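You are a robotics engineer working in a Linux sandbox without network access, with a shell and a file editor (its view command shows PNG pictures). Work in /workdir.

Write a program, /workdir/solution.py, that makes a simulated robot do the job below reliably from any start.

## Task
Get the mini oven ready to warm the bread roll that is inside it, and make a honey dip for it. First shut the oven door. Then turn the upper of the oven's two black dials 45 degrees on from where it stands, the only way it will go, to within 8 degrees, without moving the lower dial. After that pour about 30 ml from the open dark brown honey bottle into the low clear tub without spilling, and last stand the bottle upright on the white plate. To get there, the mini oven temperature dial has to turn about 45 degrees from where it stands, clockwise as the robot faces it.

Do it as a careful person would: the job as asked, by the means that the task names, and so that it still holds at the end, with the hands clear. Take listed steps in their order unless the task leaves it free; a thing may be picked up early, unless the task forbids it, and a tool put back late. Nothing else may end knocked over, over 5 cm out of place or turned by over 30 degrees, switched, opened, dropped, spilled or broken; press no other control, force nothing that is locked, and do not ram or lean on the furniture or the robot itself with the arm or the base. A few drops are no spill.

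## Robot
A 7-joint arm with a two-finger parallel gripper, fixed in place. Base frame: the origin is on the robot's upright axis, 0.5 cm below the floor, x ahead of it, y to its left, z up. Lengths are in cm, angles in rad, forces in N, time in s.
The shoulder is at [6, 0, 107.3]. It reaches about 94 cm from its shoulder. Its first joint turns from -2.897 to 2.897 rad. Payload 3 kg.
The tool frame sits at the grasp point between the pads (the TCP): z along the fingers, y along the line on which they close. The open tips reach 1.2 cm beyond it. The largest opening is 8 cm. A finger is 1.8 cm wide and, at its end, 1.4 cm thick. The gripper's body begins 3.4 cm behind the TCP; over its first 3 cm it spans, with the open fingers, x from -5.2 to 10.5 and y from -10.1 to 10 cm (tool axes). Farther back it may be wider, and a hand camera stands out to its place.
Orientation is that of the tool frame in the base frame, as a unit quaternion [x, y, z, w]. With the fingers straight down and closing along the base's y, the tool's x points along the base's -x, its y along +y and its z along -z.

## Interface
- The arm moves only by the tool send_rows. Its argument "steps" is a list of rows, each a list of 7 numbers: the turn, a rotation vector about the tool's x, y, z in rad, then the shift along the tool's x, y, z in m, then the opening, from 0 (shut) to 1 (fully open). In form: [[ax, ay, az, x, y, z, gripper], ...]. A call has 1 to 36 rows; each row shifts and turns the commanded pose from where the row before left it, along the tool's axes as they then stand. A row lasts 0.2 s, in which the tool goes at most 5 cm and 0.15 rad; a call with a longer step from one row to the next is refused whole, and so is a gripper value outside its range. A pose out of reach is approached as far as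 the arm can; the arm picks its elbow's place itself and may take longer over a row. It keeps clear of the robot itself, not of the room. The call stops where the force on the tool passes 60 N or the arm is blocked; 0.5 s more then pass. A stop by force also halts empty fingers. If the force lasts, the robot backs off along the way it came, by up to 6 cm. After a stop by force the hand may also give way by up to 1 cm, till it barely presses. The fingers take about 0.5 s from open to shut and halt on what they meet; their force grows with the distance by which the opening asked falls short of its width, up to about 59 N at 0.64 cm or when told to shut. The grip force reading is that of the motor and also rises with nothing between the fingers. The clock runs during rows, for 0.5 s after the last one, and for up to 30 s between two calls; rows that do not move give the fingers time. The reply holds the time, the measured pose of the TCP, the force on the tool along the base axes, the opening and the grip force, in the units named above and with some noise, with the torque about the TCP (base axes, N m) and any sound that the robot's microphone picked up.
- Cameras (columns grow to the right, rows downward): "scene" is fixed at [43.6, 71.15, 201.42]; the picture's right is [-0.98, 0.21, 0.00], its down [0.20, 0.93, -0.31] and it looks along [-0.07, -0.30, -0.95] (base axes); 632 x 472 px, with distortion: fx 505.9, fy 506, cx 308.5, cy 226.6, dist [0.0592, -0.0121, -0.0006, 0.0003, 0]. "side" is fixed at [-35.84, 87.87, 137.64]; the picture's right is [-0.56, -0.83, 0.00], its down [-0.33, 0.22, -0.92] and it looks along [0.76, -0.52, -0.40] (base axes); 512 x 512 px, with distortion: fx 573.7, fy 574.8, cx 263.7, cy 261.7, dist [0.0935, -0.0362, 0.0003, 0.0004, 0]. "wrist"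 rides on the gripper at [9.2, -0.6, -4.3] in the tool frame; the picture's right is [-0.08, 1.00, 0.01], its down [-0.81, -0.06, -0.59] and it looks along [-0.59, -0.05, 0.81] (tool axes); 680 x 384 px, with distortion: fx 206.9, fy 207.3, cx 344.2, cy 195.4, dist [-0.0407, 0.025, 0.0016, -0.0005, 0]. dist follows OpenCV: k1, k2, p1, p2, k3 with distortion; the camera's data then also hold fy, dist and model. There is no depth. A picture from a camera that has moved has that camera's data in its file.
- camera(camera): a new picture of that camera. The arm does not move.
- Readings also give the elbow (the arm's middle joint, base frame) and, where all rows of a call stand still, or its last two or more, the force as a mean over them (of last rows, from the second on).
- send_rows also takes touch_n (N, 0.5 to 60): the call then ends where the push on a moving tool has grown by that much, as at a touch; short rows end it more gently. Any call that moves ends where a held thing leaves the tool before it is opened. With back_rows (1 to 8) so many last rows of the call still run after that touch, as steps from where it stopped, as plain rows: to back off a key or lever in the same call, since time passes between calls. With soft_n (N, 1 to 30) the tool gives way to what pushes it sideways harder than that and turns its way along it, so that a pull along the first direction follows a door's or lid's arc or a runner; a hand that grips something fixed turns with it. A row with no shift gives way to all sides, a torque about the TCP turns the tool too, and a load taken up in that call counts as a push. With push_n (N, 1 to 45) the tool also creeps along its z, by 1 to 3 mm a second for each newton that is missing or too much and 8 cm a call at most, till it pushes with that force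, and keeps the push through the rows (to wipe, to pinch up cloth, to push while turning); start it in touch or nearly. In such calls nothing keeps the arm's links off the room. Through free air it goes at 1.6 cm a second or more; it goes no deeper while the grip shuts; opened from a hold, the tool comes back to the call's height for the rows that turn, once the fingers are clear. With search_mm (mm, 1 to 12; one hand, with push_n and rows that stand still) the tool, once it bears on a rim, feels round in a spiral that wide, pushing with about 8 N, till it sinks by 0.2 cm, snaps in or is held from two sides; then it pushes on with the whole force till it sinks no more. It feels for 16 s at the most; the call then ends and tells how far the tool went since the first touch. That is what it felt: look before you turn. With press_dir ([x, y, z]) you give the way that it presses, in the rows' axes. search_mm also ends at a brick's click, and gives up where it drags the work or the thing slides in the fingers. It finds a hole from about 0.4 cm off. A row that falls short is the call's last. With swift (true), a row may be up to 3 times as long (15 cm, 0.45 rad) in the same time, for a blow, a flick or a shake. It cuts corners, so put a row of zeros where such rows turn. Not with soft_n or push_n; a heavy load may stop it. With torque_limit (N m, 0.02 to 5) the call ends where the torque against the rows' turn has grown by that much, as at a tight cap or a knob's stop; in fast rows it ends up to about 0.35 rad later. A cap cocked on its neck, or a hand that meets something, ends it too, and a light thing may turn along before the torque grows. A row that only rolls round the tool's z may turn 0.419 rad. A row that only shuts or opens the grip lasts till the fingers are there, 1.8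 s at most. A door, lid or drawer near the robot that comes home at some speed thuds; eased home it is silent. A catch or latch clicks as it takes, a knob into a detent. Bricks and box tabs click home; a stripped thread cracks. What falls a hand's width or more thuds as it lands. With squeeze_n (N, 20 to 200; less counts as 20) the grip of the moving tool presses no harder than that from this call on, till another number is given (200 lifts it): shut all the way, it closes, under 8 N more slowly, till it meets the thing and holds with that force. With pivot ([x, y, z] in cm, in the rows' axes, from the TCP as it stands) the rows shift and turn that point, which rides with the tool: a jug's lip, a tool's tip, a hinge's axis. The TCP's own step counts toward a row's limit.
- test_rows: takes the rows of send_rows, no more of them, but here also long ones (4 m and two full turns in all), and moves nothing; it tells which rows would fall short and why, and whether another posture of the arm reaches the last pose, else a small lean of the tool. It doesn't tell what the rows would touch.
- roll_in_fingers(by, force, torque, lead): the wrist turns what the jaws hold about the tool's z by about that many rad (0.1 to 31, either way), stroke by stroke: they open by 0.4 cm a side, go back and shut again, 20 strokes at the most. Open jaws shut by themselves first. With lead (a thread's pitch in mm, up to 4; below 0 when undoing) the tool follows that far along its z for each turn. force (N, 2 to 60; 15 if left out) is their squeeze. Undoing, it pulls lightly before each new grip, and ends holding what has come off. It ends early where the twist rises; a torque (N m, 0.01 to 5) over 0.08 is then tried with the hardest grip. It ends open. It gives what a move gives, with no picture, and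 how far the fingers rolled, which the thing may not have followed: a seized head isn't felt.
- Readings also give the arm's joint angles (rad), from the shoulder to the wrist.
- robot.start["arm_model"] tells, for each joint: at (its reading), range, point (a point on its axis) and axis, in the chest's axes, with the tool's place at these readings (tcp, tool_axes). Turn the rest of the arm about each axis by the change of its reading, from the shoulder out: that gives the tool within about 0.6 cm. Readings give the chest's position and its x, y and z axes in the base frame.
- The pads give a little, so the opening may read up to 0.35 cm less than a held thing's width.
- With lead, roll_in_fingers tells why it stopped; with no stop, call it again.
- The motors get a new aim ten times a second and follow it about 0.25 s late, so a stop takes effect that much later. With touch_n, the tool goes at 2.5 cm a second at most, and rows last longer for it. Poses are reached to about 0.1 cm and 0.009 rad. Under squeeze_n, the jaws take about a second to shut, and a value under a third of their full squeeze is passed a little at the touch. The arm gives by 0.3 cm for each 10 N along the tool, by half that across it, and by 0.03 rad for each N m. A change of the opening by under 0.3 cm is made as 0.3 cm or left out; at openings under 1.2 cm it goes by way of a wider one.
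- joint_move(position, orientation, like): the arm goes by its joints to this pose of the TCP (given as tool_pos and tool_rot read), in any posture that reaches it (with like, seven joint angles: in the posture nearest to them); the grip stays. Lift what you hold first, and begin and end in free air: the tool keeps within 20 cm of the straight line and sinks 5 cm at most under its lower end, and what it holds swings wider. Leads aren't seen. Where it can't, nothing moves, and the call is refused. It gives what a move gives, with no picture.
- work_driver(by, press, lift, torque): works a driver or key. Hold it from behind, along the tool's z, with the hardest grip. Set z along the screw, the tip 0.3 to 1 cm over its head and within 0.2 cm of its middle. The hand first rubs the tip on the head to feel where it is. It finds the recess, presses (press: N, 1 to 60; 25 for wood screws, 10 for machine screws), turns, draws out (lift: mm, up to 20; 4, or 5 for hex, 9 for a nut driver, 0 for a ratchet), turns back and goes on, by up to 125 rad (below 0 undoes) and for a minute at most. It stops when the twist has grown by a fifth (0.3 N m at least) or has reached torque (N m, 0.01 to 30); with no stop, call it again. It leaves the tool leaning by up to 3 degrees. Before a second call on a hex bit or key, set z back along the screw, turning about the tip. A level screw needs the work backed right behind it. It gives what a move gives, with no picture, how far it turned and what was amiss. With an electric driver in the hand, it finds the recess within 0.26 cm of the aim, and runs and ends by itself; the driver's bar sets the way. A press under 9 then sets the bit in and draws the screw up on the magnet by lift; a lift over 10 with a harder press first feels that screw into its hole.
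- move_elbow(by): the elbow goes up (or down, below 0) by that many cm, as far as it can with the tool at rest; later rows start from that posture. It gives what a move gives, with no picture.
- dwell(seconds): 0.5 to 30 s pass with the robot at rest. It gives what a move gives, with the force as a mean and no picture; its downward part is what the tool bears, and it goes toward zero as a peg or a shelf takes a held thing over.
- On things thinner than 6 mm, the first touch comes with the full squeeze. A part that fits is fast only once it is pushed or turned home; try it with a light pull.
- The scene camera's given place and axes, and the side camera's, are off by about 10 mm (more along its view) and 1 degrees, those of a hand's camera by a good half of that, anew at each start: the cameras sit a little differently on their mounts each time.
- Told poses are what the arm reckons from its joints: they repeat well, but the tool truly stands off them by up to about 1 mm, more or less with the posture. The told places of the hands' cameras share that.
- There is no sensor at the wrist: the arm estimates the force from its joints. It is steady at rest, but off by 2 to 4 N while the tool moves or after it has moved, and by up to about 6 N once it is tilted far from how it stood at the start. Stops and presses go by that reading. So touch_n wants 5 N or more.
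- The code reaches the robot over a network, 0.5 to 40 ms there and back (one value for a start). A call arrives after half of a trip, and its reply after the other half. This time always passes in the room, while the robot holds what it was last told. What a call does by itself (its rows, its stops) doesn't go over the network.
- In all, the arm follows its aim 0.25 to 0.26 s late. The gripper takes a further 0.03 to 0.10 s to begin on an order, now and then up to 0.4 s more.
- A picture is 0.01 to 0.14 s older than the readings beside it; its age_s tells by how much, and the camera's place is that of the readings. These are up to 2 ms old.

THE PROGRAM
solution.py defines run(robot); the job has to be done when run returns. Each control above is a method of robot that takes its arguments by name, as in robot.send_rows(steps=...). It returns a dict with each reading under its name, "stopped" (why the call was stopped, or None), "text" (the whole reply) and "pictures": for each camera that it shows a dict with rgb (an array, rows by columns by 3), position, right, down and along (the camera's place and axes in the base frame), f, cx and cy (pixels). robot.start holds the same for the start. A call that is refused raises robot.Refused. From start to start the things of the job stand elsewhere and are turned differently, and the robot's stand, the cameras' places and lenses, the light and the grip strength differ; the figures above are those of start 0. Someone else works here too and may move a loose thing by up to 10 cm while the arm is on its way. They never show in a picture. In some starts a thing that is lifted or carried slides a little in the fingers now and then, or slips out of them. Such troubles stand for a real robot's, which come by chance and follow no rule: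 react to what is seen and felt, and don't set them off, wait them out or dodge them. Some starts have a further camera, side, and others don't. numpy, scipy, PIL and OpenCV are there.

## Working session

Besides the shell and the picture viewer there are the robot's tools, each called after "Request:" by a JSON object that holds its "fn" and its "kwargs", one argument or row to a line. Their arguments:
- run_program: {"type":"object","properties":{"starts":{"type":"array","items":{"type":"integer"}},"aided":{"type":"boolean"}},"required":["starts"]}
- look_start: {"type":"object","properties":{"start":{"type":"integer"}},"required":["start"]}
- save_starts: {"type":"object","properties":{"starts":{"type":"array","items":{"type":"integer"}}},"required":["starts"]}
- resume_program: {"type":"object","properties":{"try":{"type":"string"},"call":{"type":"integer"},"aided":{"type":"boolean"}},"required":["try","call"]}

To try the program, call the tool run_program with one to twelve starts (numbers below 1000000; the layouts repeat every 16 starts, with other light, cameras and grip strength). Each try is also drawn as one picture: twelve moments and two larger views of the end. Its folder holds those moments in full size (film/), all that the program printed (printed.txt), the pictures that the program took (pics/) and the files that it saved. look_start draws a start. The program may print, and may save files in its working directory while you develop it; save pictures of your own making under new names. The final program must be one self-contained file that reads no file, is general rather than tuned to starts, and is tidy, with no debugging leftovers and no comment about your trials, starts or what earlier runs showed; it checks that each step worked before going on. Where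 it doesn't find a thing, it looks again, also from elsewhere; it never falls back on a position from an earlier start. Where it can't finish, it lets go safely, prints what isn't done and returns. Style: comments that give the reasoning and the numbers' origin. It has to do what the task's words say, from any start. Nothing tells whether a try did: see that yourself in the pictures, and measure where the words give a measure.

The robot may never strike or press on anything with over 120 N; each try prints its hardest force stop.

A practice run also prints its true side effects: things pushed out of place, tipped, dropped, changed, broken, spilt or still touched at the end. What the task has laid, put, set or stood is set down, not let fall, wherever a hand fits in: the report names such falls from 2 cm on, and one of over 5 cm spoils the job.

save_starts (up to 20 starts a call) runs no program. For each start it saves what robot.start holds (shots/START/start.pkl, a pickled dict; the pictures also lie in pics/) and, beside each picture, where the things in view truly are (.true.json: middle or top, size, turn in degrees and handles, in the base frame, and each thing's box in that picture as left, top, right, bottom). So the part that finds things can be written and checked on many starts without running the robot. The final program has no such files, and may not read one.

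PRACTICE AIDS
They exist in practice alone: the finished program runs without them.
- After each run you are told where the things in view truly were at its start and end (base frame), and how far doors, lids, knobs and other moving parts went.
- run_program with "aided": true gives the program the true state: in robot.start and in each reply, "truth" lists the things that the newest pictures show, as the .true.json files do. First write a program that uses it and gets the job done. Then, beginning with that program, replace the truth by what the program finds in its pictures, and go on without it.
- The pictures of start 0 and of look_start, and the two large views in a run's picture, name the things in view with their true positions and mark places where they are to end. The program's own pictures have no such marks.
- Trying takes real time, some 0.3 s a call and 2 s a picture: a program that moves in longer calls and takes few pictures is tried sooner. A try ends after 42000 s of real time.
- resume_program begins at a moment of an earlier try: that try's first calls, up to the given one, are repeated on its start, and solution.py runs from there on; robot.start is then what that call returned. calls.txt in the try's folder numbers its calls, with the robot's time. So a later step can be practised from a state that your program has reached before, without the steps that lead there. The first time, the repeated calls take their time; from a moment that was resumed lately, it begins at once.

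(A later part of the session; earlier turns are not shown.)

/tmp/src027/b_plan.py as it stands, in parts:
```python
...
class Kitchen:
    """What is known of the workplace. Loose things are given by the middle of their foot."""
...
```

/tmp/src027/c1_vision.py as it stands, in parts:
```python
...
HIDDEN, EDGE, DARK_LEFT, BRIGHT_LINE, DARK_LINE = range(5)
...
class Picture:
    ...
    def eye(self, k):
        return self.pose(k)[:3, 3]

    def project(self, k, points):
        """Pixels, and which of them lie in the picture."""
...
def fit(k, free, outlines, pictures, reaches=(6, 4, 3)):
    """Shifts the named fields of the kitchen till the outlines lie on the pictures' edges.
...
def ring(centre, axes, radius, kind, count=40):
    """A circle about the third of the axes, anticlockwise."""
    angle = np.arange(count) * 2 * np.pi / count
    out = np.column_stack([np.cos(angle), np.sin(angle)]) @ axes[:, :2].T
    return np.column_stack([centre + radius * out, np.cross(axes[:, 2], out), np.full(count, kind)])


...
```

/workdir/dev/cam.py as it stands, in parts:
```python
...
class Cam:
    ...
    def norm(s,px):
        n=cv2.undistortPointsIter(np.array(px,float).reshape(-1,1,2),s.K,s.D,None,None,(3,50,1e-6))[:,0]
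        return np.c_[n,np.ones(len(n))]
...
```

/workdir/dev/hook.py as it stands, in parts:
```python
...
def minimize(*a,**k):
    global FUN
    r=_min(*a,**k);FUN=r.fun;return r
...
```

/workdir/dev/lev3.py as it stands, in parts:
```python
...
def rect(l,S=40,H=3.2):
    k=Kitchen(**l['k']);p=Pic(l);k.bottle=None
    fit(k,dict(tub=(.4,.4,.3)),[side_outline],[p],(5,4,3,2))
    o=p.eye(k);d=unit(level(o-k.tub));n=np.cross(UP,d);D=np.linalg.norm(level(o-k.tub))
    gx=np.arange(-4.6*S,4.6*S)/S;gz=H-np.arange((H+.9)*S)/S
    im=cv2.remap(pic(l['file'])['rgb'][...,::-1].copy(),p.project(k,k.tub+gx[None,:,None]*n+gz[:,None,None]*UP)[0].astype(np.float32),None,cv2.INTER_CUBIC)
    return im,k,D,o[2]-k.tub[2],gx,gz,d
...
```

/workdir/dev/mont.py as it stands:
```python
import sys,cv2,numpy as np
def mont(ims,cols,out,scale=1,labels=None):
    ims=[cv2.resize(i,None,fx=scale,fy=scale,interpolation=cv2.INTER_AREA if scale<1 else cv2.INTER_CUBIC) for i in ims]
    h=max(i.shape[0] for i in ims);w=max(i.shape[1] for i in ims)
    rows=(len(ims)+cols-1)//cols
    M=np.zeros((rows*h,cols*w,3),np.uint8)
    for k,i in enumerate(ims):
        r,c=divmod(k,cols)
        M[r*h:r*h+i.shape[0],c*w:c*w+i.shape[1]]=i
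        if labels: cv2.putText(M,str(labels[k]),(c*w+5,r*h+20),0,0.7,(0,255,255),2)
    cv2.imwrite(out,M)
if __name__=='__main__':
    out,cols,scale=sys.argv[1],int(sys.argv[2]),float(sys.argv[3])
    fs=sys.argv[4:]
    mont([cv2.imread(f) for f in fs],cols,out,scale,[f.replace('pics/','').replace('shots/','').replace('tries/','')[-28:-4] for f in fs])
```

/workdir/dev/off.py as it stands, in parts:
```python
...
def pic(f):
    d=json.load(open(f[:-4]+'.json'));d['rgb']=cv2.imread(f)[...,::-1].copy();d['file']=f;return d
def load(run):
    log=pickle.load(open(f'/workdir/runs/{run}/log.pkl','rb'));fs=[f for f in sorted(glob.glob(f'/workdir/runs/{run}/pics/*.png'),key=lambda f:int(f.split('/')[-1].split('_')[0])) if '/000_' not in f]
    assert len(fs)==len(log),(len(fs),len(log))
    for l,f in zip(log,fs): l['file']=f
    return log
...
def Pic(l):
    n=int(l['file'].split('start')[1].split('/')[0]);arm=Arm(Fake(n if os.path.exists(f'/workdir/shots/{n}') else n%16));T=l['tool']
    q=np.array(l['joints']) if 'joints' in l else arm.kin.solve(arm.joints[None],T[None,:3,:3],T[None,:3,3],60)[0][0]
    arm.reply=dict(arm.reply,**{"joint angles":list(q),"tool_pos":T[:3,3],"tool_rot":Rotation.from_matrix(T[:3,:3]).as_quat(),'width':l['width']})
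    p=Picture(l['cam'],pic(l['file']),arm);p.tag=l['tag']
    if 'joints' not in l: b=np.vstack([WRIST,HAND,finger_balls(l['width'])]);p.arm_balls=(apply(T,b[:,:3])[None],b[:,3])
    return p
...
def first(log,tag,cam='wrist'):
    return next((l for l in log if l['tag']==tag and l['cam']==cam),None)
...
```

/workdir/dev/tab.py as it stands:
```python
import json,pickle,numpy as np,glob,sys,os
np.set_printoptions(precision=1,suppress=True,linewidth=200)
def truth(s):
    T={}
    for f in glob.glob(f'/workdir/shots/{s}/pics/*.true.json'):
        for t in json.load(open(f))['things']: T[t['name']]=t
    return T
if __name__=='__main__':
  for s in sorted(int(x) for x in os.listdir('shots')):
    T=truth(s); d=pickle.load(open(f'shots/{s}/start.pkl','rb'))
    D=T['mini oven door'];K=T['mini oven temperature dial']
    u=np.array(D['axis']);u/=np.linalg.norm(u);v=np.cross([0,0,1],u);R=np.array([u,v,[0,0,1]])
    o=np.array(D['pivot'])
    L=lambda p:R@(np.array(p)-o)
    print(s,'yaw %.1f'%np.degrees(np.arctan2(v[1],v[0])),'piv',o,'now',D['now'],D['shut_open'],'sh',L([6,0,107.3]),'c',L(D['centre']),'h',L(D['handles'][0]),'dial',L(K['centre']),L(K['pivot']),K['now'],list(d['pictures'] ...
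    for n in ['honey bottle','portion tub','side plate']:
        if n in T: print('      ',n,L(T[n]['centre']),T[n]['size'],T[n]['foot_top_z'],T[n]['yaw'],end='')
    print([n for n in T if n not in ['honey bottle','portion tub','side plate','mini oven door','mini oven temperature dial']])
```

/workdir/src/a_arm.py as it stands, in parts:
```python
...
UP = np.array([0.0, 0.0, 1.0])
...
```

View /workdir/viz/b.png

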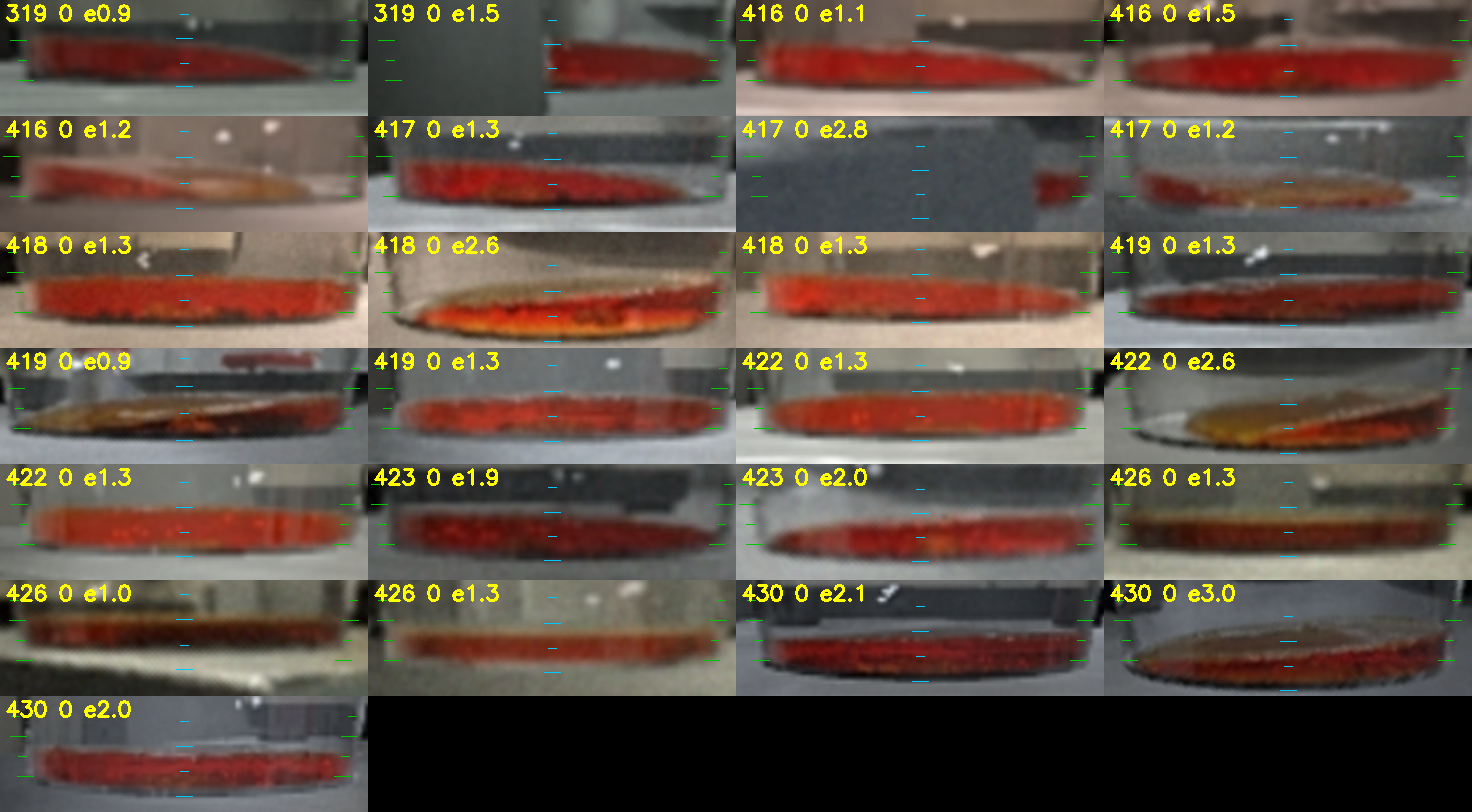

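```bash
cd /workdir && cat src/e_task.py
```

```text
# ---------------------------------------------------------------- the job

DIAL_TURN = 45
HONEY = 30
NOD_STEP = 0.5      # degrees: the finest change of tilt to which the arm is true
# In the level bottle the honey's surface is about 60 square cm, with its middle 10 cm behind the lip.
# Each such step lifts this much of it over the lip.
ML_PER_NOD = 60 * 10 * np.radians(NOD_STEP)
ENOUGH = HONEY - ML_PER_NOD / 2     # from here on, one more nod would end farther off
TRIES = 5


class Job:
    def __init__(self, robot):
        self.robot, self.arm, self.k = robot, Arm(robot), Kitchen()
        self.planner = Planner(self.arm, self.k)
        told = robot.start["pictures"]["wrist"]
        self.camera = inv(self.arm.tool) @ pose(aim(told["along"], told["right"]), told["position"])
        self.held = None        # while the bottle is held: its foot in the tool frame
        self.gripped = None     # the jaws' opening when they took it
        self.parked = None      # where the hand stood it, as long as it is known to be there still
        self.poured = None      # ml, once the pouring has begun

    # ------------------------------------------------------------ looking

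    def picture(self, camera):
        load = NOTHING if self.held is None else bottle_balls(self.held, self.k.scale)
        return Picture(camera, self.robot.camera(camera=camera)["pictures"][camera], self.arm, load)

    def look(self):
        return [self.picture("wrist"), self.picture("scene")]

    def face(self, target, distance, yaw, dip):
        """Turns the hand's camera on the target. False if the arm can't get there."""
        return self.planner.enter([[view_stage(self.k, self.camera, target, distance, yaw, dip)]]) is not None

    def seek(self, finder, what, target, pictures=None):
        """Runs a finder on the pictures, or on new ones; if it fails, looks again from other sides."""
        views = ((35, 0, 55), (40, -35, 45), (40, 35, 45), (50, 0, 70))
        if not (finder(self.k, pictures or self.look())
                or any(self.face(target, *view) and finder(self.k, self.look()) for view in views)):
            raise Trouble(f"{what} isn't to be seen")

    def find_bottle(self):
        self.seek(find_bottle, "the upright honey bottle", self.k.bottle + 8 * UP)
        if self.parked is not None and np.linalg.norm(level(self.k.bottle - self.parked)) < 0.6:
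            self.k.bottle = self.parked     # the hand knows it better than the cameras
        else:
            self.parked = None

    def spot_oven(self):
        """If the arm may be what hides the oven, it draws in and turns aside, high over everything."""
        arm, shoulder = self.arm, self.arm.kin.shoulder
        for _ in range(4):
            if spot_oven(self.k, self.picture("scene"), shoulder):
                return
            drawn_in = pose(arm.tool[:3, :3], shoulder + 35 * unit(level(arm.tool[:3, 3] - shoulder)) + 28 * UP)
            arm.move(drawn_in, turned(drawn_in, -0.4 * UP, shoulder))
        raise Trouble("the oven isn't to be seen")

    def survey(self):
        """Finds all the things. Since their shapes and the fingers' places are known, views from
        several sides also tell how the cameras really sit, which takes the error from 1 cm to 0.2."""
        k, front = self.k, (8, -5, 8)
        self.arm.jaws(8)
        self.spot_oven()
        self.face(k.at(front), 50, 0, 50)
        pictures, rough = self.look(), k.hinge
        self.seek(find_oven, "the oven", k.at(front), pictures[:1])
        for target, view in (([0, -5, 8], (38, -20, 42)), ([45, -3, 0], (42, 20, 52)), ([45, -3, 0], (42, -25, 50))):
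            self.face(k.at(target), *view)
            pictures.append(self.picture("wrist"))
        # Against several backgrounds the fingers can't be mistaken. They place the hand's camera,
        # that places the oven anew, and the oven places the scene camera.
        self.seek(find_fingers, "the gripper", k.at(front), pictures)
        self.seek(find_oven, "the oven", k.at(front), pictures[:1])
        k.scene = np.r_[0, 0, 0, (k.hinge - rough) @ pictures[1].told[:3, :3]]
        free, outlines = dict(OVEN_FREEDOM, scale=0.03, **CAMERA_FREEDOM), [oven_with_door, finger_outline]
        fit(k, free, outlines, pictures, (8, 6, 4, 3))
        self.seek(find_plate, "the white plate", k.at([60, 0, 0]), pictures)
        self.seek(find_tub, "the tub", k.at([45, -5, 0]), pictures)
        self.seek(find_toaster, "the toaster, which the hand has to pass,", k.at([45, 5, 5]), pictures)
        self.seek(find_bottle, "the honey bottle", k.at([20, -5, 5]), pictures)
        self.face(k.tub, 30, -10, 55)
        pictures.append(self.picture("wrist"))
        fit(k, dict(free, plate=1, tub=1, bottle=1), outlines + [plate_outline, tub_outline, bottle_outline], pictures)
        k.bottle = k.ground(k.bottle)

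    def approach(self, choices, what):
        """Swings to the start of the best of several chains of stages, and gives its first way. If there is
        none, it goes by a place high in front of the oven, and as the last resort makes do with less room."""
        planner = self.planner
        for planner.least in (planner.LEAST, planner.LEAST, planner.BAREST):
            way = planner.enter(choices)
            if way:
                return way
            self.face(self.k.at([20, -5, 8]), 42, 0, 65)
        raise Trouble(f"the arm has no clear way to {what}")

    def onward(self, stage):
        """The best way of doing a stage from the arm's present posture, or None."""
        planner = self.planner
        for planner.least in (planner.LEAST, planner.BAREST):
            plans = planner.search([stage], False)
            if plans:
                return plans[0][2]
        return None

    # ------------------------------------------------------------ the oven

    def shut_door(self):
        arm, k = self.arm, self.k
        for _ in range(TRIES):
            arm.jaws(0)
            _, out, below, *arc, away, up = self.approach([[door_stage(k)]], "the oven door").poses
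            arm.move(out, below)
            if arm.try_move(*arc, step=1.3):
                arm.try_move(shifted(arc[-1], k.oven[:3, 1]), step=0.3, touch_n=15)     # home, into its catch
                arm.move(away, up)
            else:
                arm.move(shifted(arm.tool, -7 * k.oven[:3, 1]))
            arm.jaws(8)
            self.face(k.at([8, 0, 12]), 32, 0, 42)
            self.seek(find_door, "the oven door", k.at([0, -5, 10]))
            if k.door < 2:
                k.door = 0.0
                return
        raise Trouble("the door doesn't stay shut")

    def read_dial(self):
        for view in ((20, 0, 30), (17, -15, 25), (22, 15, 35)):
            if self.face(self.k.at(DIAL), *view):
                angle = dial_angle(self.k, self.picture("wrist"), DIAL)
                if angle is not None:
                    return angle
        raise Trouble("the dial's mark isn't to be seen")

    def turn_dial(self):
        """The bottle stands in the hand's way, and has to come out of its corner for pouring anyway,
        so it is first moved in front of the shut door."""
        arm, k = self.arm, self.k
        self.park()
        before, left = self.read_dial(), DIAL_TURN
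        for _ in range(TRIES):
            arm.jaws(DIAL_OPENING)
            _, near, grip, end, *leave = self.approach([[dial_stage(k, left)]], "the dial").poses
            arm.move(near)
            arm.move(grip, step=0.5)
            arm.jaws(0, squeeze=30)
            if not (abs(arm.width - 2 * DIAL_RADIUS * k.scale) < 0.5 and arm.try_move(end, turn=0.05)):
                leave = [backed(arm.tool, 3), shifted(backed(arm.tool, 6), 6 * UP)]
            arm.jaws(DIAL_OPENING)
            arm.move(*leave)
            arm.jaws(8)
            # The fin looks the same after half a turn. The reading is good to 2 degrees of the 8 allowed.
            left = (before + DIAL_TURN - self.read_dial() + 90) % 180 - 90
            if abs(left) < 6:
                return
        raise Trouble("the dial doesn't follow the hand")

    # ------------------------------------------------------------ the bottle

    def carry(self, *poses, **options):
        """A move with the bottle in the hand."""
        width = self.arm.width
        arrived = self.arm.try_move(*poses, **options)
        if "left the tool" in (self.arm.reply["stopped"] or "") or self.arm.width < width - 1:
            self.let_go()
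            raise Slipped("the bottle keeps slipping out of the fingers")
        if not arrived:
            raise Trouble(f"the arm was stopped with the bottle ({self.arm.reply['stopped']})")

    def let_go(self):
        """Frees the hand where it is, and takes it away from the bottle, back before up. If the jaws
        still have the bottle, or have caught it again by its neck, they first lower it till it stands."""
        arm, foot = self.arm, (self.arm.tool @ self.held)[:3, 3]
        self.k.bottle, self.held = self.k.ground(foot), None
        if arm.width > NECK_RADIUS:
            arm.try_move(shifted(arm.tool, self.k.bottle - foot - UP), step=0.2, touch_n=8)
        arm.jaws(8)
        arm.move(backed(arm.tool, 6), shifted(backed(arm.tool, 8), 8 * UP), step=1.5)

    def pick(self, grips, height, later):
        """Takes the bottle in one of the grips, such that the stage given by later can follow.
        False if the bottle was elsewhere than thought or the jaws didn't get it."""
        arm, k = self.arm, self.k
        planned = k.bottle
        way = self.approach([[pick_stage(k, grip, height), later(grip.held(k))] for grip in grips], "the bottle")
        (high, near, _, *lift), (grip, yaw) = way.poses, way.detail
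        self.find_bottle()
        if np.linalg.norm(k.bottle - planned) > 0.6:
            return False
        arm.jaws(grip.opening)
        arm.move(near)
        at = grip.tool(k, k.bottle, yaw)
        if bottle_is_there(k, self.look()):
            # If the pads catch the collar the jaws stay too wide: then they try a little higher.
            for higher in (0, 0.35, 0.7):
                arm.move(shifted(at, higher * UP), step=0.5)
                arm.jaws(0, squeeze=20)
                if abs(arm.width - grip.width * k.scale) < 0.35:
                    arm.jaws(0)
                    self.held, self.gripped, self.parked = inv(arm.tool) @ at @ grip.held(k), arm.width, None
                    self.carry(*(shifted(T, higher * UP) for T in lift), step=1.5)
                    return True
                arm.jaws(grip.opening)
        arm.move(near, high, step=1.5)
        arm.jaws(8)
        self.parked = None
        self.find_bottle()
        return False

    def set_down(self, poses):
        """The bottle may have slid down in the fingers, so it is lowered by touch, slowest where it should land.
        Both forces are well over the 4 N by which the reading wanders."""
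        arm, k = self.arm, self.k
        *over, hover, at, back, up = poses
        self.carry(*over, step=2)
        if arm.try_move(hover, step=0.4, touch_n=12) and arm.try_move(shifted(at, -1.5 * UP), step=0.15, touch_n=8):
            raise Trouble("the bottle found nothing to stand on")
        k.bottle, self.held = k.ground((arm.tool @ self.held)[:3, 3]), None
        arm.jaws(min(arm.width + 2, 8))
        arm.move(shifted(back, arm.tool[:3, 3] - at[:3, 3]), up, step=2)
        arm.jaws(8)

    def put_by_door(self, height):
        way = self.onward(place_stage(self.k, self.held, self.k.at(PARKING), height))
        if not way:
            raise Trouble("the arm has no clear way to set the bottle down")
        self.set_down(way.poses)

    def park(self):
        """Stands the bottle in front of the door. The jaws centre it as they do so, which gives
        its place closely enough for the tight grip on its waist."""
        k = self.k
        for _ in range(2 * TRIES):
            self.find_bottle()
            if self.parked is not None:
                return
            spot = k.at(PARKING)
            height = spot[2] + HOVER if k.local(k.bottle)[0] < k.step else carry_height(k)
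            with suppress(Slipped):
                if self.pick(NECK_GRIPS, height, lambda held: place_stage(k, held, spot, height)):
                    self.put_by_door(height)
                    self.parked = k.bottle
        raise Trouble("the bottle can't be got hold of")

    def check_counter(self):
        """The tub and the plate may have been moved since they were last seen."""
        k = self.k
        self.face(k.tub, 32, -25, 50)
        pictures = self.look()
        self.seek(find_plate, "the white plate", k.plate, pictures)
        self.seek(find_tub, "the tub", k.tub, pictures)

    def dose(self, way, heap):
        """Honey that is tilted slowly hangs back and then comes all at once. So the bottle nods: it tips
        briskly, stays for the half second that ends a call, and comes back, a little farther each time.
        Once it runs well, a nod's yield is known within 2 ml. That keeps the count true if the
        heap's edge goes out of sight, or if the heap slumps and covers the floor all at once."""
        tilt, self.poured = FIRST_TILT, 0.0
        while self.poured < ENOUGH and tilt < LAST_TILT:
            self.carry(tilted(self.k, self.held, *way.detail, tilt))
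            self.carry(tilted(self.k, self.held, *way.detail, tilt - 10))
            self.arm.rest(1.5)      # till the thread has broken and fallen in
            seen, expected = heap.measure(self.picture("scene")), self.poured + ML_PER_NOD
            self.poured = seen if self.poured < HONEY / 3 else np.clip(seen, expected - 2, expected + 2)
            tilt += NOD_STEP * np.interp(self.poured, (0, 1, ML_PER_NOD), (3, 2, 1))    # faster till it runs

    def pour(self, wary):
        """Brings the bottle over the tub, pours, and takes it back to the lane. If wary, it doesn't pour
        unless the scene camera makes out both the tub and the bottle's neck where they should be."""
        k = self.k
        way = self.onward(pour_stage(k, self.held))
        if way:
            self.carry(*way.poses[:len(TILTS) + 1], step=2)
            picture, now, foot = self.picture("scene"), replace(k, bottle=None), self.arm.tool @ self.held
            if not wary or (neck_is_there(now, picture, foot)
                            and find_tub(now, [picture]) and np.linalg.norm(now.tub - k.tub) < 1.2):
                self.dose(way, Heap(k, picture, apply(foot, BOTTLE_HEIGHT * k.scale * UP)))
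            self.carry(*way.poses[-len(TILTS) - 1:], step=1.5)

    def pour_honey(self):
        k, doubted = self.k, None
        for _ in range(2 * TRIES):
            self.check_counter()
            # The clear tub is faint from afar. If it was doubted and is there after all, the close look counts.
            wary = doubted is None or np.linalg.norm(k.tub - doubted) > 1
            self.face(k.bottle + 10 * UP, 30, 0, 50)
            self.park()
            with suppress(Slipped):
                if self.pick([WAIST_GRIP], carry_height(k, SAG), lambda held: pour_stage(k, held)):
                    # The jaws settle by 0.15 cm at most. More means that the bottle has slid on the way up.
                    if abs(self.arm.width - self.gripped) < 0.18:
                        self.pour(wary)
                        doubted = k.tub
                    self.put_by_door(carry_height(k, SAG))
            if self.poured is not None:
                if self.poured < ENOUGH:
                    raise Trouble(f"only {self.poured:.0f} ml of honey are to be seen in the tub")
                return
        raise Trouble("the bottle can't be brought over the tub")

    def onto_plate(self, held):
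        return place_stage(self.k, held, self.k.ground(self.k.plate), carry_height(self.k))

    def put_on_plate(self):
        """It looks twice on the way, and follows the plate if that has been moved. Where this grip
        can't follow, the bottle goes back, to be taken another way."""
        k = self.k
        for _ in range(TRIES):
            planned, way = k.plate, self.onward(self.onto_plate(self.held))
            if not way:
                break
            for stop in way.poses[:2]:
                self.carry(stop, step=2)
                if find_plate(k, self.look()) and np.linalg.norm(k.plate - planned) > 1:
                    break
            else:
                return self.set_down(way.poses[2:])
        return self.put_by_door(carry_height(k))

    def stand_on_plate(self):
        """A level hand can't get down onto the plate, so the bottle goes there by its neck."""
        k = self.k
        self.find_bottle()
        for _ in range(2 * TRIES):
            self.check_counter()
            with suppress(Slipped):
                if self.pick(NECK_GRIPS, carry_height(k), self.onto_plate):
                    self.put_on_plate()
            self.face(k.bottle + 6 * UP, 35, -15, 50)
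            self.seek(find_plate, "the white plate", k.plate)
            self.find_bottle()
            if np.linalg.norm(level(k.bottle - k.plate)) < 2.5:
                return
        raise Trouble("the bottle doesn't come to stand on the plate")

    def give_up(self):
        """Leaves the bottle standing, by the door or else right under the hand, and the hand open and clear.
        A bottle that can't be brought upright is safer in the hand."""
        arm, setbacks = self.arm, suppress(Trouble, self.robot.Refused)
        with setbacks:
            if self.held is not None:
                self.put_by_door(carry_height(self.k, SAG))
        with setbacks:
            if self.held is None:
                arm.jaws(8)
                arm.try_move(backed(arm.tool, 4), touch_n=10)
            elif (arm.tool @ self.held)[2, 2] > 0.99:
                self.let_go()


def run(robot):
    job = Job(robot)
    steps = [("find the things", job.survey), ("shut the oven door", job.shut_door),
             ("turn the upper dial", job.turn_dial), ("pour the honey", job.pour_honey),
             ("stand the bottle on the plate", job.stand_on_plate)]
    for done, (_, step) in enumerate(steps):
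        try:
            step()
        except (Trouble, robot.Refused) as trouble:
            job.give_up()
            print(f"Stopped: {trouble}. Not done: {', '.join(name for name, _ in steps[done:])}.")
            return
    print(f"Done, with about {job.poured:.0f} ml of honey in the tub.")
```

```bash
cd /workdir; grep -n "class Heap" -A 110 src/c3_finding.py
```

```text
198:class Heap:
199-    """The honey in the tub, measured by how far it has spread; the arm's force reading is far too
200-    rough to weigh it. It spreads in a circle round the stream, as far as the tub's wall lets it.
201-    Seen from the side, it is 0.52 * sqrt(d) cm thick at d cm inside that circle,
202-    so that 30 ml all but cover the floor."""
203-    CELL = 0.2
204-
205-    def __init__(self, k, empty, mouth):
206-        self.k, self.ml = replace(k, bottle=None), 0.0
207-        self.cells = around(k, k.tub + 0.4 * UP, TUB_RADIUS, self.CELL)
208-        middles = around(k, mouth, 2, self.CELL)
209-        self.radius = np.linalg.norm(level(self.cells - k.tub), axis=1) / k.scale
210-        self.distances = np.linalg.norm(level(self.cells - middles[:, None]), axis=2)
211-        # The stream falls straight from the bottle's mouth: a middle 1 cm aside has to explain 20 cells more.
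212-        self.agreement, self.doubt = 0, 20 * ((middles - mouth) ** 2).sum(1)
213-        self.bare = np.median(self.colours(empty)[self.inside_rim(empty) & self.past_arm(empty)], 0)
214-
215-    def colours(self, picture):
216-        return sample(picture.rgb, picture.project(self.k, self.cells)[0]) + 2
217-
218-    def inside_rim(self, picture):
219-        """The cells that show through the tub's opening, clear of its white rim and the things around."""
220-        k, eye = self.k, picture.eye(self.k)
221-        rays = eye - self.cells
222-        at_rim = np.linalg.norm(level(self.cells + rays / rays[:, 2:] * 5.5 - k.tub), axis=1) / k.scale
223-        return ~k.hides(eye, self.cells) & (np.maximum(at_rim, self.radius) < TUB_RIM - 0.4)
224-
225-    def past_arm(self, picture):
226-        return in_sight(*picture.arm_balls, picture.eye(self.k), self.cells)[0]
227-
228-    def yellow(self, picture, ratio=1.2):
229-        """Against the bare floor, honey has a fifth more green than blue, even where it shines.
230-        Along its blurred border, it ends where its colour has fallen to half."""
231-        side = round(len(self.cells) ** 0.5)
232-        _, green, blue = (self.colours(picture) / self.bare).T.reshape(3, side, side)
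233-        tinted = green > ratio * blue + 0.15 * (ratio - 1)
234-        strong = green - blue > ndimage.maximum_filter(green - blue, 7) / 2
235-        return (tinted & (strong | ndimage.minimum_filter(tinted, 5))).ravel()
236-
237-    def measure(self, picture):
238-        """Gives the honey's amount in ml. Each middle has one circle that is as large as the
239-        honey in view; the one that has agreed best with all pictures fills in what is hidden."""
240-        # The balls hide more than the arm itself does, and what is deep yellow is plainly not the arm.
241-        seen = self.inside_rim(picture) & (self.past_arm(picture) | self.yellow(picture, 1.6))
242-        honey, floor = self.yellow(picture) & seen, self.radius < TUB_FLOOR - 0.1
243-        if (honey & floor).any():
244-            radii = np.sort(self.distances[:, seen & floor], 1)[:, :honey.sum()][:, -1]
245-            inside = (self.distances <= radii[:, None]) & floor
246-            self.agreement += (inside == honey)[:, seen].sum(1) - self.doubt
247-            best = self.agreement.argmax()
248-            thickness = 0.52 * np.sqrt(radii[best] - self.distances[best, inside[best]]).mean()
249-            self.ml = np.where(seen, honey, inside[best]).sum() * self.CELL ** 2 * thickness
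250-        return self.ml
```

```bash
cd /workdir; cat dev/ends4.py; cat dev/off.py; python3 - <<'E'
exec(open('/workdir/dev/off.py').read())
for r in sorted(glob.glob('runs/0[23][09]_*')):
    r=r[5:]
    if r[:3] not in('029','030'):continue
    L=load(r);print(r,[l['tag'] for l in L][-14:])
E
```

```text
def low_stage(k,camera,yaws):
    ways=[]
    for yaw,dip,roll,dist in itertools.product(yaws,(1,5,10),(-90,-135,90,135,180),(15,18,22)):
        z=k.axes(yaw,dip)[:,2];C=pose(aim(z,np.cross(z,UP))@rot([0,0,np.radians(roll)]),k.tub+0.8*UP-dist*z)
        T=C@inv(camera);ways.append(Way([shifted(T,14*UP),T,shifted(T,14*UP)],0.25*dip+0.15*dist+0.03*abs(yaw-yaws[0]),(yaw,dip,roll,dist)))
    return ways,[Leg()]*3
def meas(h,p):
    r=_meas(h,p);J.log[-1]['k']=dict(vars(h.k));t=np.degrees(np.arccos((J.arm.tool@J.held)[2,2]));J.log[-1]['tag']='dose %.1f %.1f'%(t,h.ml);return r
Heap.measure=meas
def stand(s):
    print('ml %.1f'%s.poured,*[':'.join(l['tag'].split()[1:]) for l in s.log if l['tag'].startswith('dose') and l['tag'].split()[2]!='0.0'])
    s.face(s.k.tub,22,-10,75);s.tag='top0';s.picture('wrist');s.picture('scene');s.tag='low0'
    for yaws in ((0,15,-15,30,-30),(-55,-70,-40),(55,70,40)):
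        try: w=s.approach([[low_stage(s.k,s.camera,yaws)]],'tub')
        except Trouble: continue
        s.arm.move(w.poses[1],step=2);s.picture('wrist');s.arm.move(w.poses[2])
Job.stand_on_plate=stand
Job.turn_dial=lambda s:None
# offline harness: loads src + e4 helpers
import sys,glob,pickle,time
sys.path.insert(0,'/workdir/dev')
for f in sorted(glob.glob('/workdir/src/*.py')): exec(compile(open(f).read(),f,'exec'))
import tab
np.set_printoptions(precision=2, suppress=True, linewidth=200)
def true_kitchen(tr):
    D=tr["mini oven door"];u = unit(D["axis"]);f = lambda t: np.array([*t["centre"][:2], t["foot_top_z"][0]])
    k=Kitchen(np.array(D["pivot"]),np.arctan2(u[1],u[0]), tr["side plate"]["size"][0] / 20, D['now'], f(tr["honey bottle"]), f(tr["portion tub"]), f(tr["side plate"]))
    k.toaster=k.at([43.3,16.2,k.local(k.tub)[2]]);return k
class Fake:
    def __init__(s,n): s.start=pickle.load(open(f'/workdir/shots/{n}/start.pkl','rb'))
def setup(n):
    arm=Arm(Fake(n));k=true_kitchen(tab.truth(n));return arm,k,Planner(arm,k)
def put(arm,q):
    R,p=arm.kin.forward(q)[:2];arm.reply=dict(arm.reply,**{"joint angles":list(q),"tool_pos":p[0],"tool_rot":Rotation.from_matrix(R[0]).as_quat()})
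from mont import mont
def proj(p,X):
    T=pose(aim(p['along'],p['right']),p['position']);K=np.array([[p['f'],0,p['cx']],[0,p['fy'],p['cy']],[0,0,1]])
    return cv2.projectPoints(apply(inv(T),np.atleast_2d(X)),np.zeros(3),np.zeros(3),K,np.array(p['dist'],float))[0][:,0]
import json
def pic(f):
    d=json.load(open(f[:-4]+'.json'));d['rgb']=cv2.imread(f)[...,::-1].copy();d['file']=f;return d
def load(run):
    log=pickle.load(open(f'/workdir/runs/{run}/log.pkl','rb'));fs=[f for f in sorted(glob.glob(f'/workdir/runs/{run}/pics/*.png'),key=lambda f:int(f.split('/')[-1].split('_')[0])) if '/000_' not in f]
    assert len(fs)==len(log),(len(fs),len(log))
    for l,f in zip(log,fs): l['file']=f
    return log
RUNS=['010_start1','010_start3','010_start7']+['011_start%d'%i for i in (2,4,5,6,8,9,10,11,13,14,15)]
def Pic(l):
    n=int(l['file'].split('start')[1].split('/')[0]);arm=Arm(Fake(n if os.path.exists(f'/workdir/shots/{n}') else n%16));T=l['tool']
    q=np.array(l['joints']) if 'joints' in l else arm.kin.solve(arm.joints[None],T[None,:3,:3],T[None,:3,3],60)[0][0]
    arm.reply=dict(arm.reply,**{"joint angles":list(q),"tool_pos":T[:3,3],"tool_rot":Rotation.from_matrix(T[:3,:3]).as_quat(),'width':l['width']})
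    p=Picture(l['cam'],pic(l['file']),arm);p.tag=l['tag']
    if 'joints' not in l: b=np.vstack([WRIST,HAND,finger_balls(l['width'])]);p.arm_balls=(apply(T,b[:,:3])[None],b[:,3])
    return p
import os
def first(log,tag,cam='wrist'):
    return next((l for l in log if l['tag']==tag and l['cam']==cam),None)
def draw(k,p,outlines,z=2,reach=3,gamma=.7):
    im=cv2.resize((255*(p.rgb[...,::-1]/255)**gamma).astype(np.uint8),None,fx=z,fy=z,interpolation=cv2.INTER_CUBIC)
    for o in outlines:
        O=o(k,p);i,px,n,c=p.edges(k,O,reach);m=p.project(k,O[i,:3])[0]
        for a,b,w in zip(m,px,c): cv2.circle(im,tuple(((a+.5)*z-.5).round().astype(int).tolist()),1,(0,255,0) if w>.4 and np.linalg.norm(a-b)<1.3 else (0,0,255),-1)
    return im
029_start319 ['dose 77.4 0.5', 'dose 77.4 1.4', 'dose 78.5 2.5', 'dose 78.3 3.9', 'dose 78.9 5.7', 'dose 78.9 8.4', 'dose 79.7 12.2', 'dose 79.8 15.4', 'dose 80.4 19.1', 'dose 80.4 32.4', 'top0', 'top0', 'low0', 'low0']
029_start404 ['dose 79.2 8.2', 'dose 79.9 9.6', 'dose 79.9 13.1', 'dose 80.8 14.6', 'dose 80.8 17.4', 'dose 80.8 20.1', 'dose 81.0 24.0', 'dose 81.5 25.8', 'dose 81.4 32.1', 'top0', 'top0', 'low0', 'low0', 'low0']
029_start405 ['dose 82.9 4.2', 'dose 83.7 4.3', 'dose 83.7 9.0', 'dose 84.6 9.0', 'dose 84.7 15.0', 'dose 85.1 16.8', 'dose 85.2 22.7', 'dose 85.7 24.6', 'dose 85.7 29.9', 'top0', 'top0', 'low0', 'low0', 'low0']
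029_start408 ['dose 83.5 4.9', 'dose 84.1 4.9', 'dose 84.1 12.7', 'dose 84.9 13.8', 'dose 84.9 19.4', 'dose 85.0 20.2', 'dose 85.1 26.9', 'dose 85.8 29.6', 'dose 85.9 31.9', 'top0', 'top0', 'low0', 'low0', 'low0']
029_start409 ['dose 79.4 1.1', 'dose 79.9 2.8', 'dose 80.0 5.4', 'dose 81.1 5.6', 'dose 81.1 11.0', 'dose 81.4 15.0', 'dose 81.4 20.2', 'dose 82.1 20.8', 'dose 82.1 30.3', 'top0', 'top0', 'low0', 'low0', 'low0']
029_start411 ['dose 83.9 10.4', 'dose 84.8 11.5', 'dose 84.8 14.8', 'dose 85.2 15.1', 'dose 85.3 17.5', 'dose 85.6 19.7', 'dose 85.7 24.9', 'dose 86.2 27.7', 'dose 86.2 28.9', 'top0', 'top0', 'low0', 'low0', 'low0']
029_start412 ['dose 81.2 8.6', 'dose 81.8 11.5', 'dose 81.9 14.7', 'dose 82.9 16.3', 'dose 82.8 20.1', 'dose 83.0 20.0', 'dose 83.0 23.4', 'dose 83.3 28.6', 'dose 83.2 32.9', 'top0', 'top0', 'low0', 'low0', 'low0']
029_start413 ['dose 75.1 2.9', 'dose 76.0 2.9', 'dose 76.1 8.9', 'dose 76.6 11.2', 'dose 76.7 14.9', 'dose 77.8 17.6', 'dose 77.7 24.8', 'dose 77.6 29.5', 'dose 77.7 34.9', 'top0', 'top0', 'low0', 'low0', 'low0']
029_start415 ['dose 75.0 1.8', 'dose 75.2 4.1', 'dose 75.9 7.5', 'dose 75.9 11.9', 'dose 76.2 12.5', 'dose 76.4 15.9', 'dose 77.0 17.3', 'dose 77.0 20.9', 'dose 77.8 23.7', 'dose 77.7 28.9', 'top0', 'top0', 'low0', 'low0']
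030_start319 ['dose 74.1 0.0', 'dose 75.9 0.0', 'dose 77.2 0.0', 'dose 78.6 1.0', 'dose 79.2 3.2', 'dose 80.7 3.4', 'dose 81.3 14.3', 'dose 81.4 19.9', 'dose 81.9 24.2', 'dose 82.4 27.8', 'top0', 'top0', 'low0', 'low0']
030_start416 ['dose 78.6 0.0', 'dose 80.5 0.0', 'dose 81.9 0.2', 'dose 83.1 2.1', 'dose 84.0 6.1', 'dose 84.9 10.6', 'dose 85.0 15.3', 'dose 85.7 20.3', 'dose 85.7 28.5', 'top0', 'top0', 'low0', 'low0', 'low0']
030_start417 ['dose 72.9 0.0', 'dose 74.0 0.0', 'dose 76.0 0.5', 'dose 77.0 2.2', 'dose 77.9 4.4', 'dose 78.4 10.8', 'dose 78.9 16.9', 'dose 79.5 21.4', 'dose 80.1 30.5', 'top0', 'top0', 'low0', 'low0', 'low0']
030_start418 ['dose 72.8 0.0', 'dose 74.4 0.0', 'dose 76.2 1.5', 'dose 76.8 4.2', 'dose 77.6 7.2', 'dose 77.8 13.4', 'dose 78.4 18.1', 'dose 78.6 23.3', 'dose 79.5 33.1', 'top0', 'top0', 'low0', 'low0', 'low0']
030_start419 ['dose 80.5 0.0', 'dose 81.9 0.1', 'dose 83.4 1.4', 'dose 84.1 4.8', 'dose 84.5 10.6', 'dose 85.3 14.9', 'dose 85.8 25.8', 'dose 86.3 27.3', 'dose 86.8 28.1', 'top0', 'top0', 'low0', 'low0', 'low0']
030_start422 ['dose 78.3 0.0', 'dose 80.3 0.1', 'dose 81.5 1.0', 'dose 82.8 3.4', 'dose 83.6 7.5', 'dose 84.0 10.5', 'dose 84.1 14.9', 'dose 85.1 21.4', 'dose 85.4 29.9', 'top0', 'top0', 'low0', 'low0', 'low0']
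030_start423 ['dose 71.6 0.0', 'dose 72.7 0.0', 'dose 73.9 0.0', 'dose 75.9 0.4', 'dose 76.6 1.9', 'dose 77.6 4.0', 'dose 78.9 9.9', 'dose 79.1 14.6', 'dose 79.8 21.3', 'dose 80.0 27.8', 'top0', 'top0', 'low0', 'low0']
030_start426 ['dose 73.8 0.0', 'dose 75.6 0.0', 'dose 77.3 1.4', 'dose 77.9 1.6', 'dose 79.1 7.4', 'dose 79.6 12.2', 'dose 80.1 18.3', 'dose 80.6 36.3', 'dose 80.8 35.7', 'top0', 'top0', 'low0', 'low0', 'low0']
030_start430 ['dose 75.7 0.0', 'dose 77.3 0.0', 'dose 78.9 0.7', 'dose 79.9 2.6', 'dose 80.5 8.0', 'dose 81.1 8.3', 'dose 81.8 16.6', 'dose 82.2 26.3', 'dose 82.8 28.7', 'top0', 'top0', 'low0', 'low0', 'low0']
```

```bash
cd /workdir && cat > dev/lev5.py <<'E'
# lev5.py runs.. : fits a 3D heap to the top view and the level views -> ml ; overlay in viz/b.png
__name__='x';exec(open('/workdir/dev/lev3.py').read())
from scipy.optimize import minimize
S=20;ims=[];names=[]
def height(P,xy):
    d=P[2]-np.linalg.norm(xy-P[:2],axis=-1);return P[3]*(np.maximum(d,0)/3)**P[4]
for run in sys.argv[1:]:
    L=load(run);views=[]
    for l in L:
        if l['tag'].startswith('low'):
            im,k,D,e,gx,gz,d=rect(l,S,2.0);f=im.astype(float)+3
            bg=np.median(np.r_[f[:6].reshape(-1,3),f[-8:].reshape(-1,3)],0);f=f/bg*bg.mean()
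            ch=(f[...,2]-f[...,0]);sat=ch/(f[...,2]+f[...,0])
            m=(sat>.13)&(ch>.5*np.minimum(ndimage.maximum_filter(ch,(7,3)),np.median(ch[sat>.25]) if (sat>.25).any() else 99))|(sat>.4)
            m=ndimage.binary_fill_holes(ndimage.binary_closing(m,np.ones((5,1))))
            lab,n=ndimage.label(m)
            if not n: continue
            m=lab==1+np.argmax(np.bincount(lab.ravel())[1:])
            if m.any(0).sum()<5.5*S: continue
            n=np.cross(UP,d);o=D*d+e*UP;X=gx[None,:,None]*n+gz[:,None,None]*UP
            t=1+np.linspace(-4.2,4.2,43)/D;pts=o+(X-o)[...,None,:]*t[:,None]
            views.append((im,m,pts,e))
    s=k.scale
    l=first(L,'top0');k=Kitchen(**l['k']);p=Pic(l);k.bottle=None
    rim=lambda k,p:ring(k.tub+5.9*k.scale*UP,np.eye(3),4.85*k.scale,BRIGHT_LINE)
    fit(k,dict(tub=(.4,.4,.1)),[rim],[p],(4,3,2))
    g=np.arange(-4.6*10,4.6*10)/10;G=np.stack(np.meshgrid(g,g),-1);top=cv2.remap(pic(l['file'])['rgb'][...,::-1].copy(),p.project(k,k.tub+np.dstack([G,0*G[...,0]+.3]))[0].astype(np.float32),None,cv2.INTER_CUBIC)
    f=top.astype(float)+3;r=np.linalg.norm(G,axis=-1);f/=np.median(f[r>4.4],0);sat=(f[...,2]-f[...,0])/(f[...,2]+f[...,0]);floor=r<3.55*s;tm=sat>.45*np.median(sat[floor])
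    def sil(P,pts,dz):
        z=pts[...,2]-dz;a=np.minimum(np.minimum(height(P,pts[...,:2])-z-.02,z),(3.72+.165*z)*s-np.linalg.norm(pts[...,:2],axis=-1))
        return np.clip(.5+np.where(height(P,pts[...,:2])>0,a,-1).max(-1)*S/1.5,0,1)
    def cost(P):
        c=(((np.clip(.5+(P[2]-np.linalg.norm(G-P[:2],axis=-1))*4,0,1)-tm)**2)[floor]).sum()+300*(P[4]-.5)**2+3*(P[:2]**2).sum()
        for i,(im,m,pts,e) in enumerate(views): c+=((sil(P,pts[:,::3],P[5+i])-m[:,::3])**2).sum()*3
        return c
    c0=G[tm&floor].mean(0)*2;P=np.r_[c0,4.5,.8,.5,[.15]*len(views)]
    P=minimize(cost,P,method='Powell',options=dict(maxfev=900,xtol=.01,ftol=.002)).x
    h=height(P,G);V=sum(((h>z)&(r<(3.72+.165*z)*s)).sum() for z in np.arange(.01,2,.02))*.02*.01
    print(run,'V=%.1f'%V,P,flush=True)
    row=[]
    for i,(im,m,pts,e) in enumerate(views):
        b=cv2.resize(im,None,fx=2,fy=2,interpolation=cv2.INTER_CUBIC);q=cv2.resize(sil(P,pts,P[5+i]),None,fx=2,fy=2)>.5
        for c in cv2.findContours(q.astype(np.uint8),cv2.RETR_LIST,cv2.CHAIN_APPROX_NONE)[0]: b[c[::3,0,1],c[::3,0,0]]=(0,255,0)
        row.append(b)
    row+=[0*row[0]]*(3-len(row));t=0*row[0];t[:,:116]=cv2.resize(top,(116,116));t[:,116:232]=cv2.resize(np.dstack([(tm&floor),(h>0)&floor,floor]).astype(np.uint8)*200,(116,116))
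    ims+=row+[t];names+=['%s %.0f'%(run[9:],V),'','','']
mont(ims,4,'viz/b.png',1,names)
E
time python3 dev/lev5.py $(ls runs | grep ^030_)
```

```text
030_start319 V=23.7 [-1.33  2.27  5.39  0.73  0.42  0.2 ]
030_start416 V=21.6 [-2.2  -0.63  4.8   0.68  0.36  0.12  0.13  0.13]
030_start417 V=18.2 [-2.01  0.53  4.67  0.6   0.38  0.15 -0.04]
030_start418 V=22.1 [-2.02 -2.81  6.16  0.65  0.46  0.16  0.04  0.16]
030_start419 V=23.2 [-0.26 -0.76  4.38  0.61  0.23  0.13  0.15  0.18]
030_start422 V=22.7 [-0.36 -2.42  4.88  0.75  0.29  0.16  0.05  0.18]
030_start423 V=21.0 [-2.22  0.94  4.9   0.65  0.33  0.15  0.1 ]
030_start426 V=27.9 [-1.42 -0.59  7.96  0.57  0.19  0.14  0.51  0.18]
030_start430 V=16.0 [-1.81 -3.11  8.08  0.32  0.58  0.17  0.11  0.17]/workdir/dev/lev5.py:6: RuntimeWarning: divide by zero encountered in power
  d=P[2]-np.linalg.norm(xy-P[:2],axis=-1);return P[3]*(np.maximum(d,0)/3)**P[4]

real	4m2.730s
user	4m2.456s
sys	0m0.268s
```

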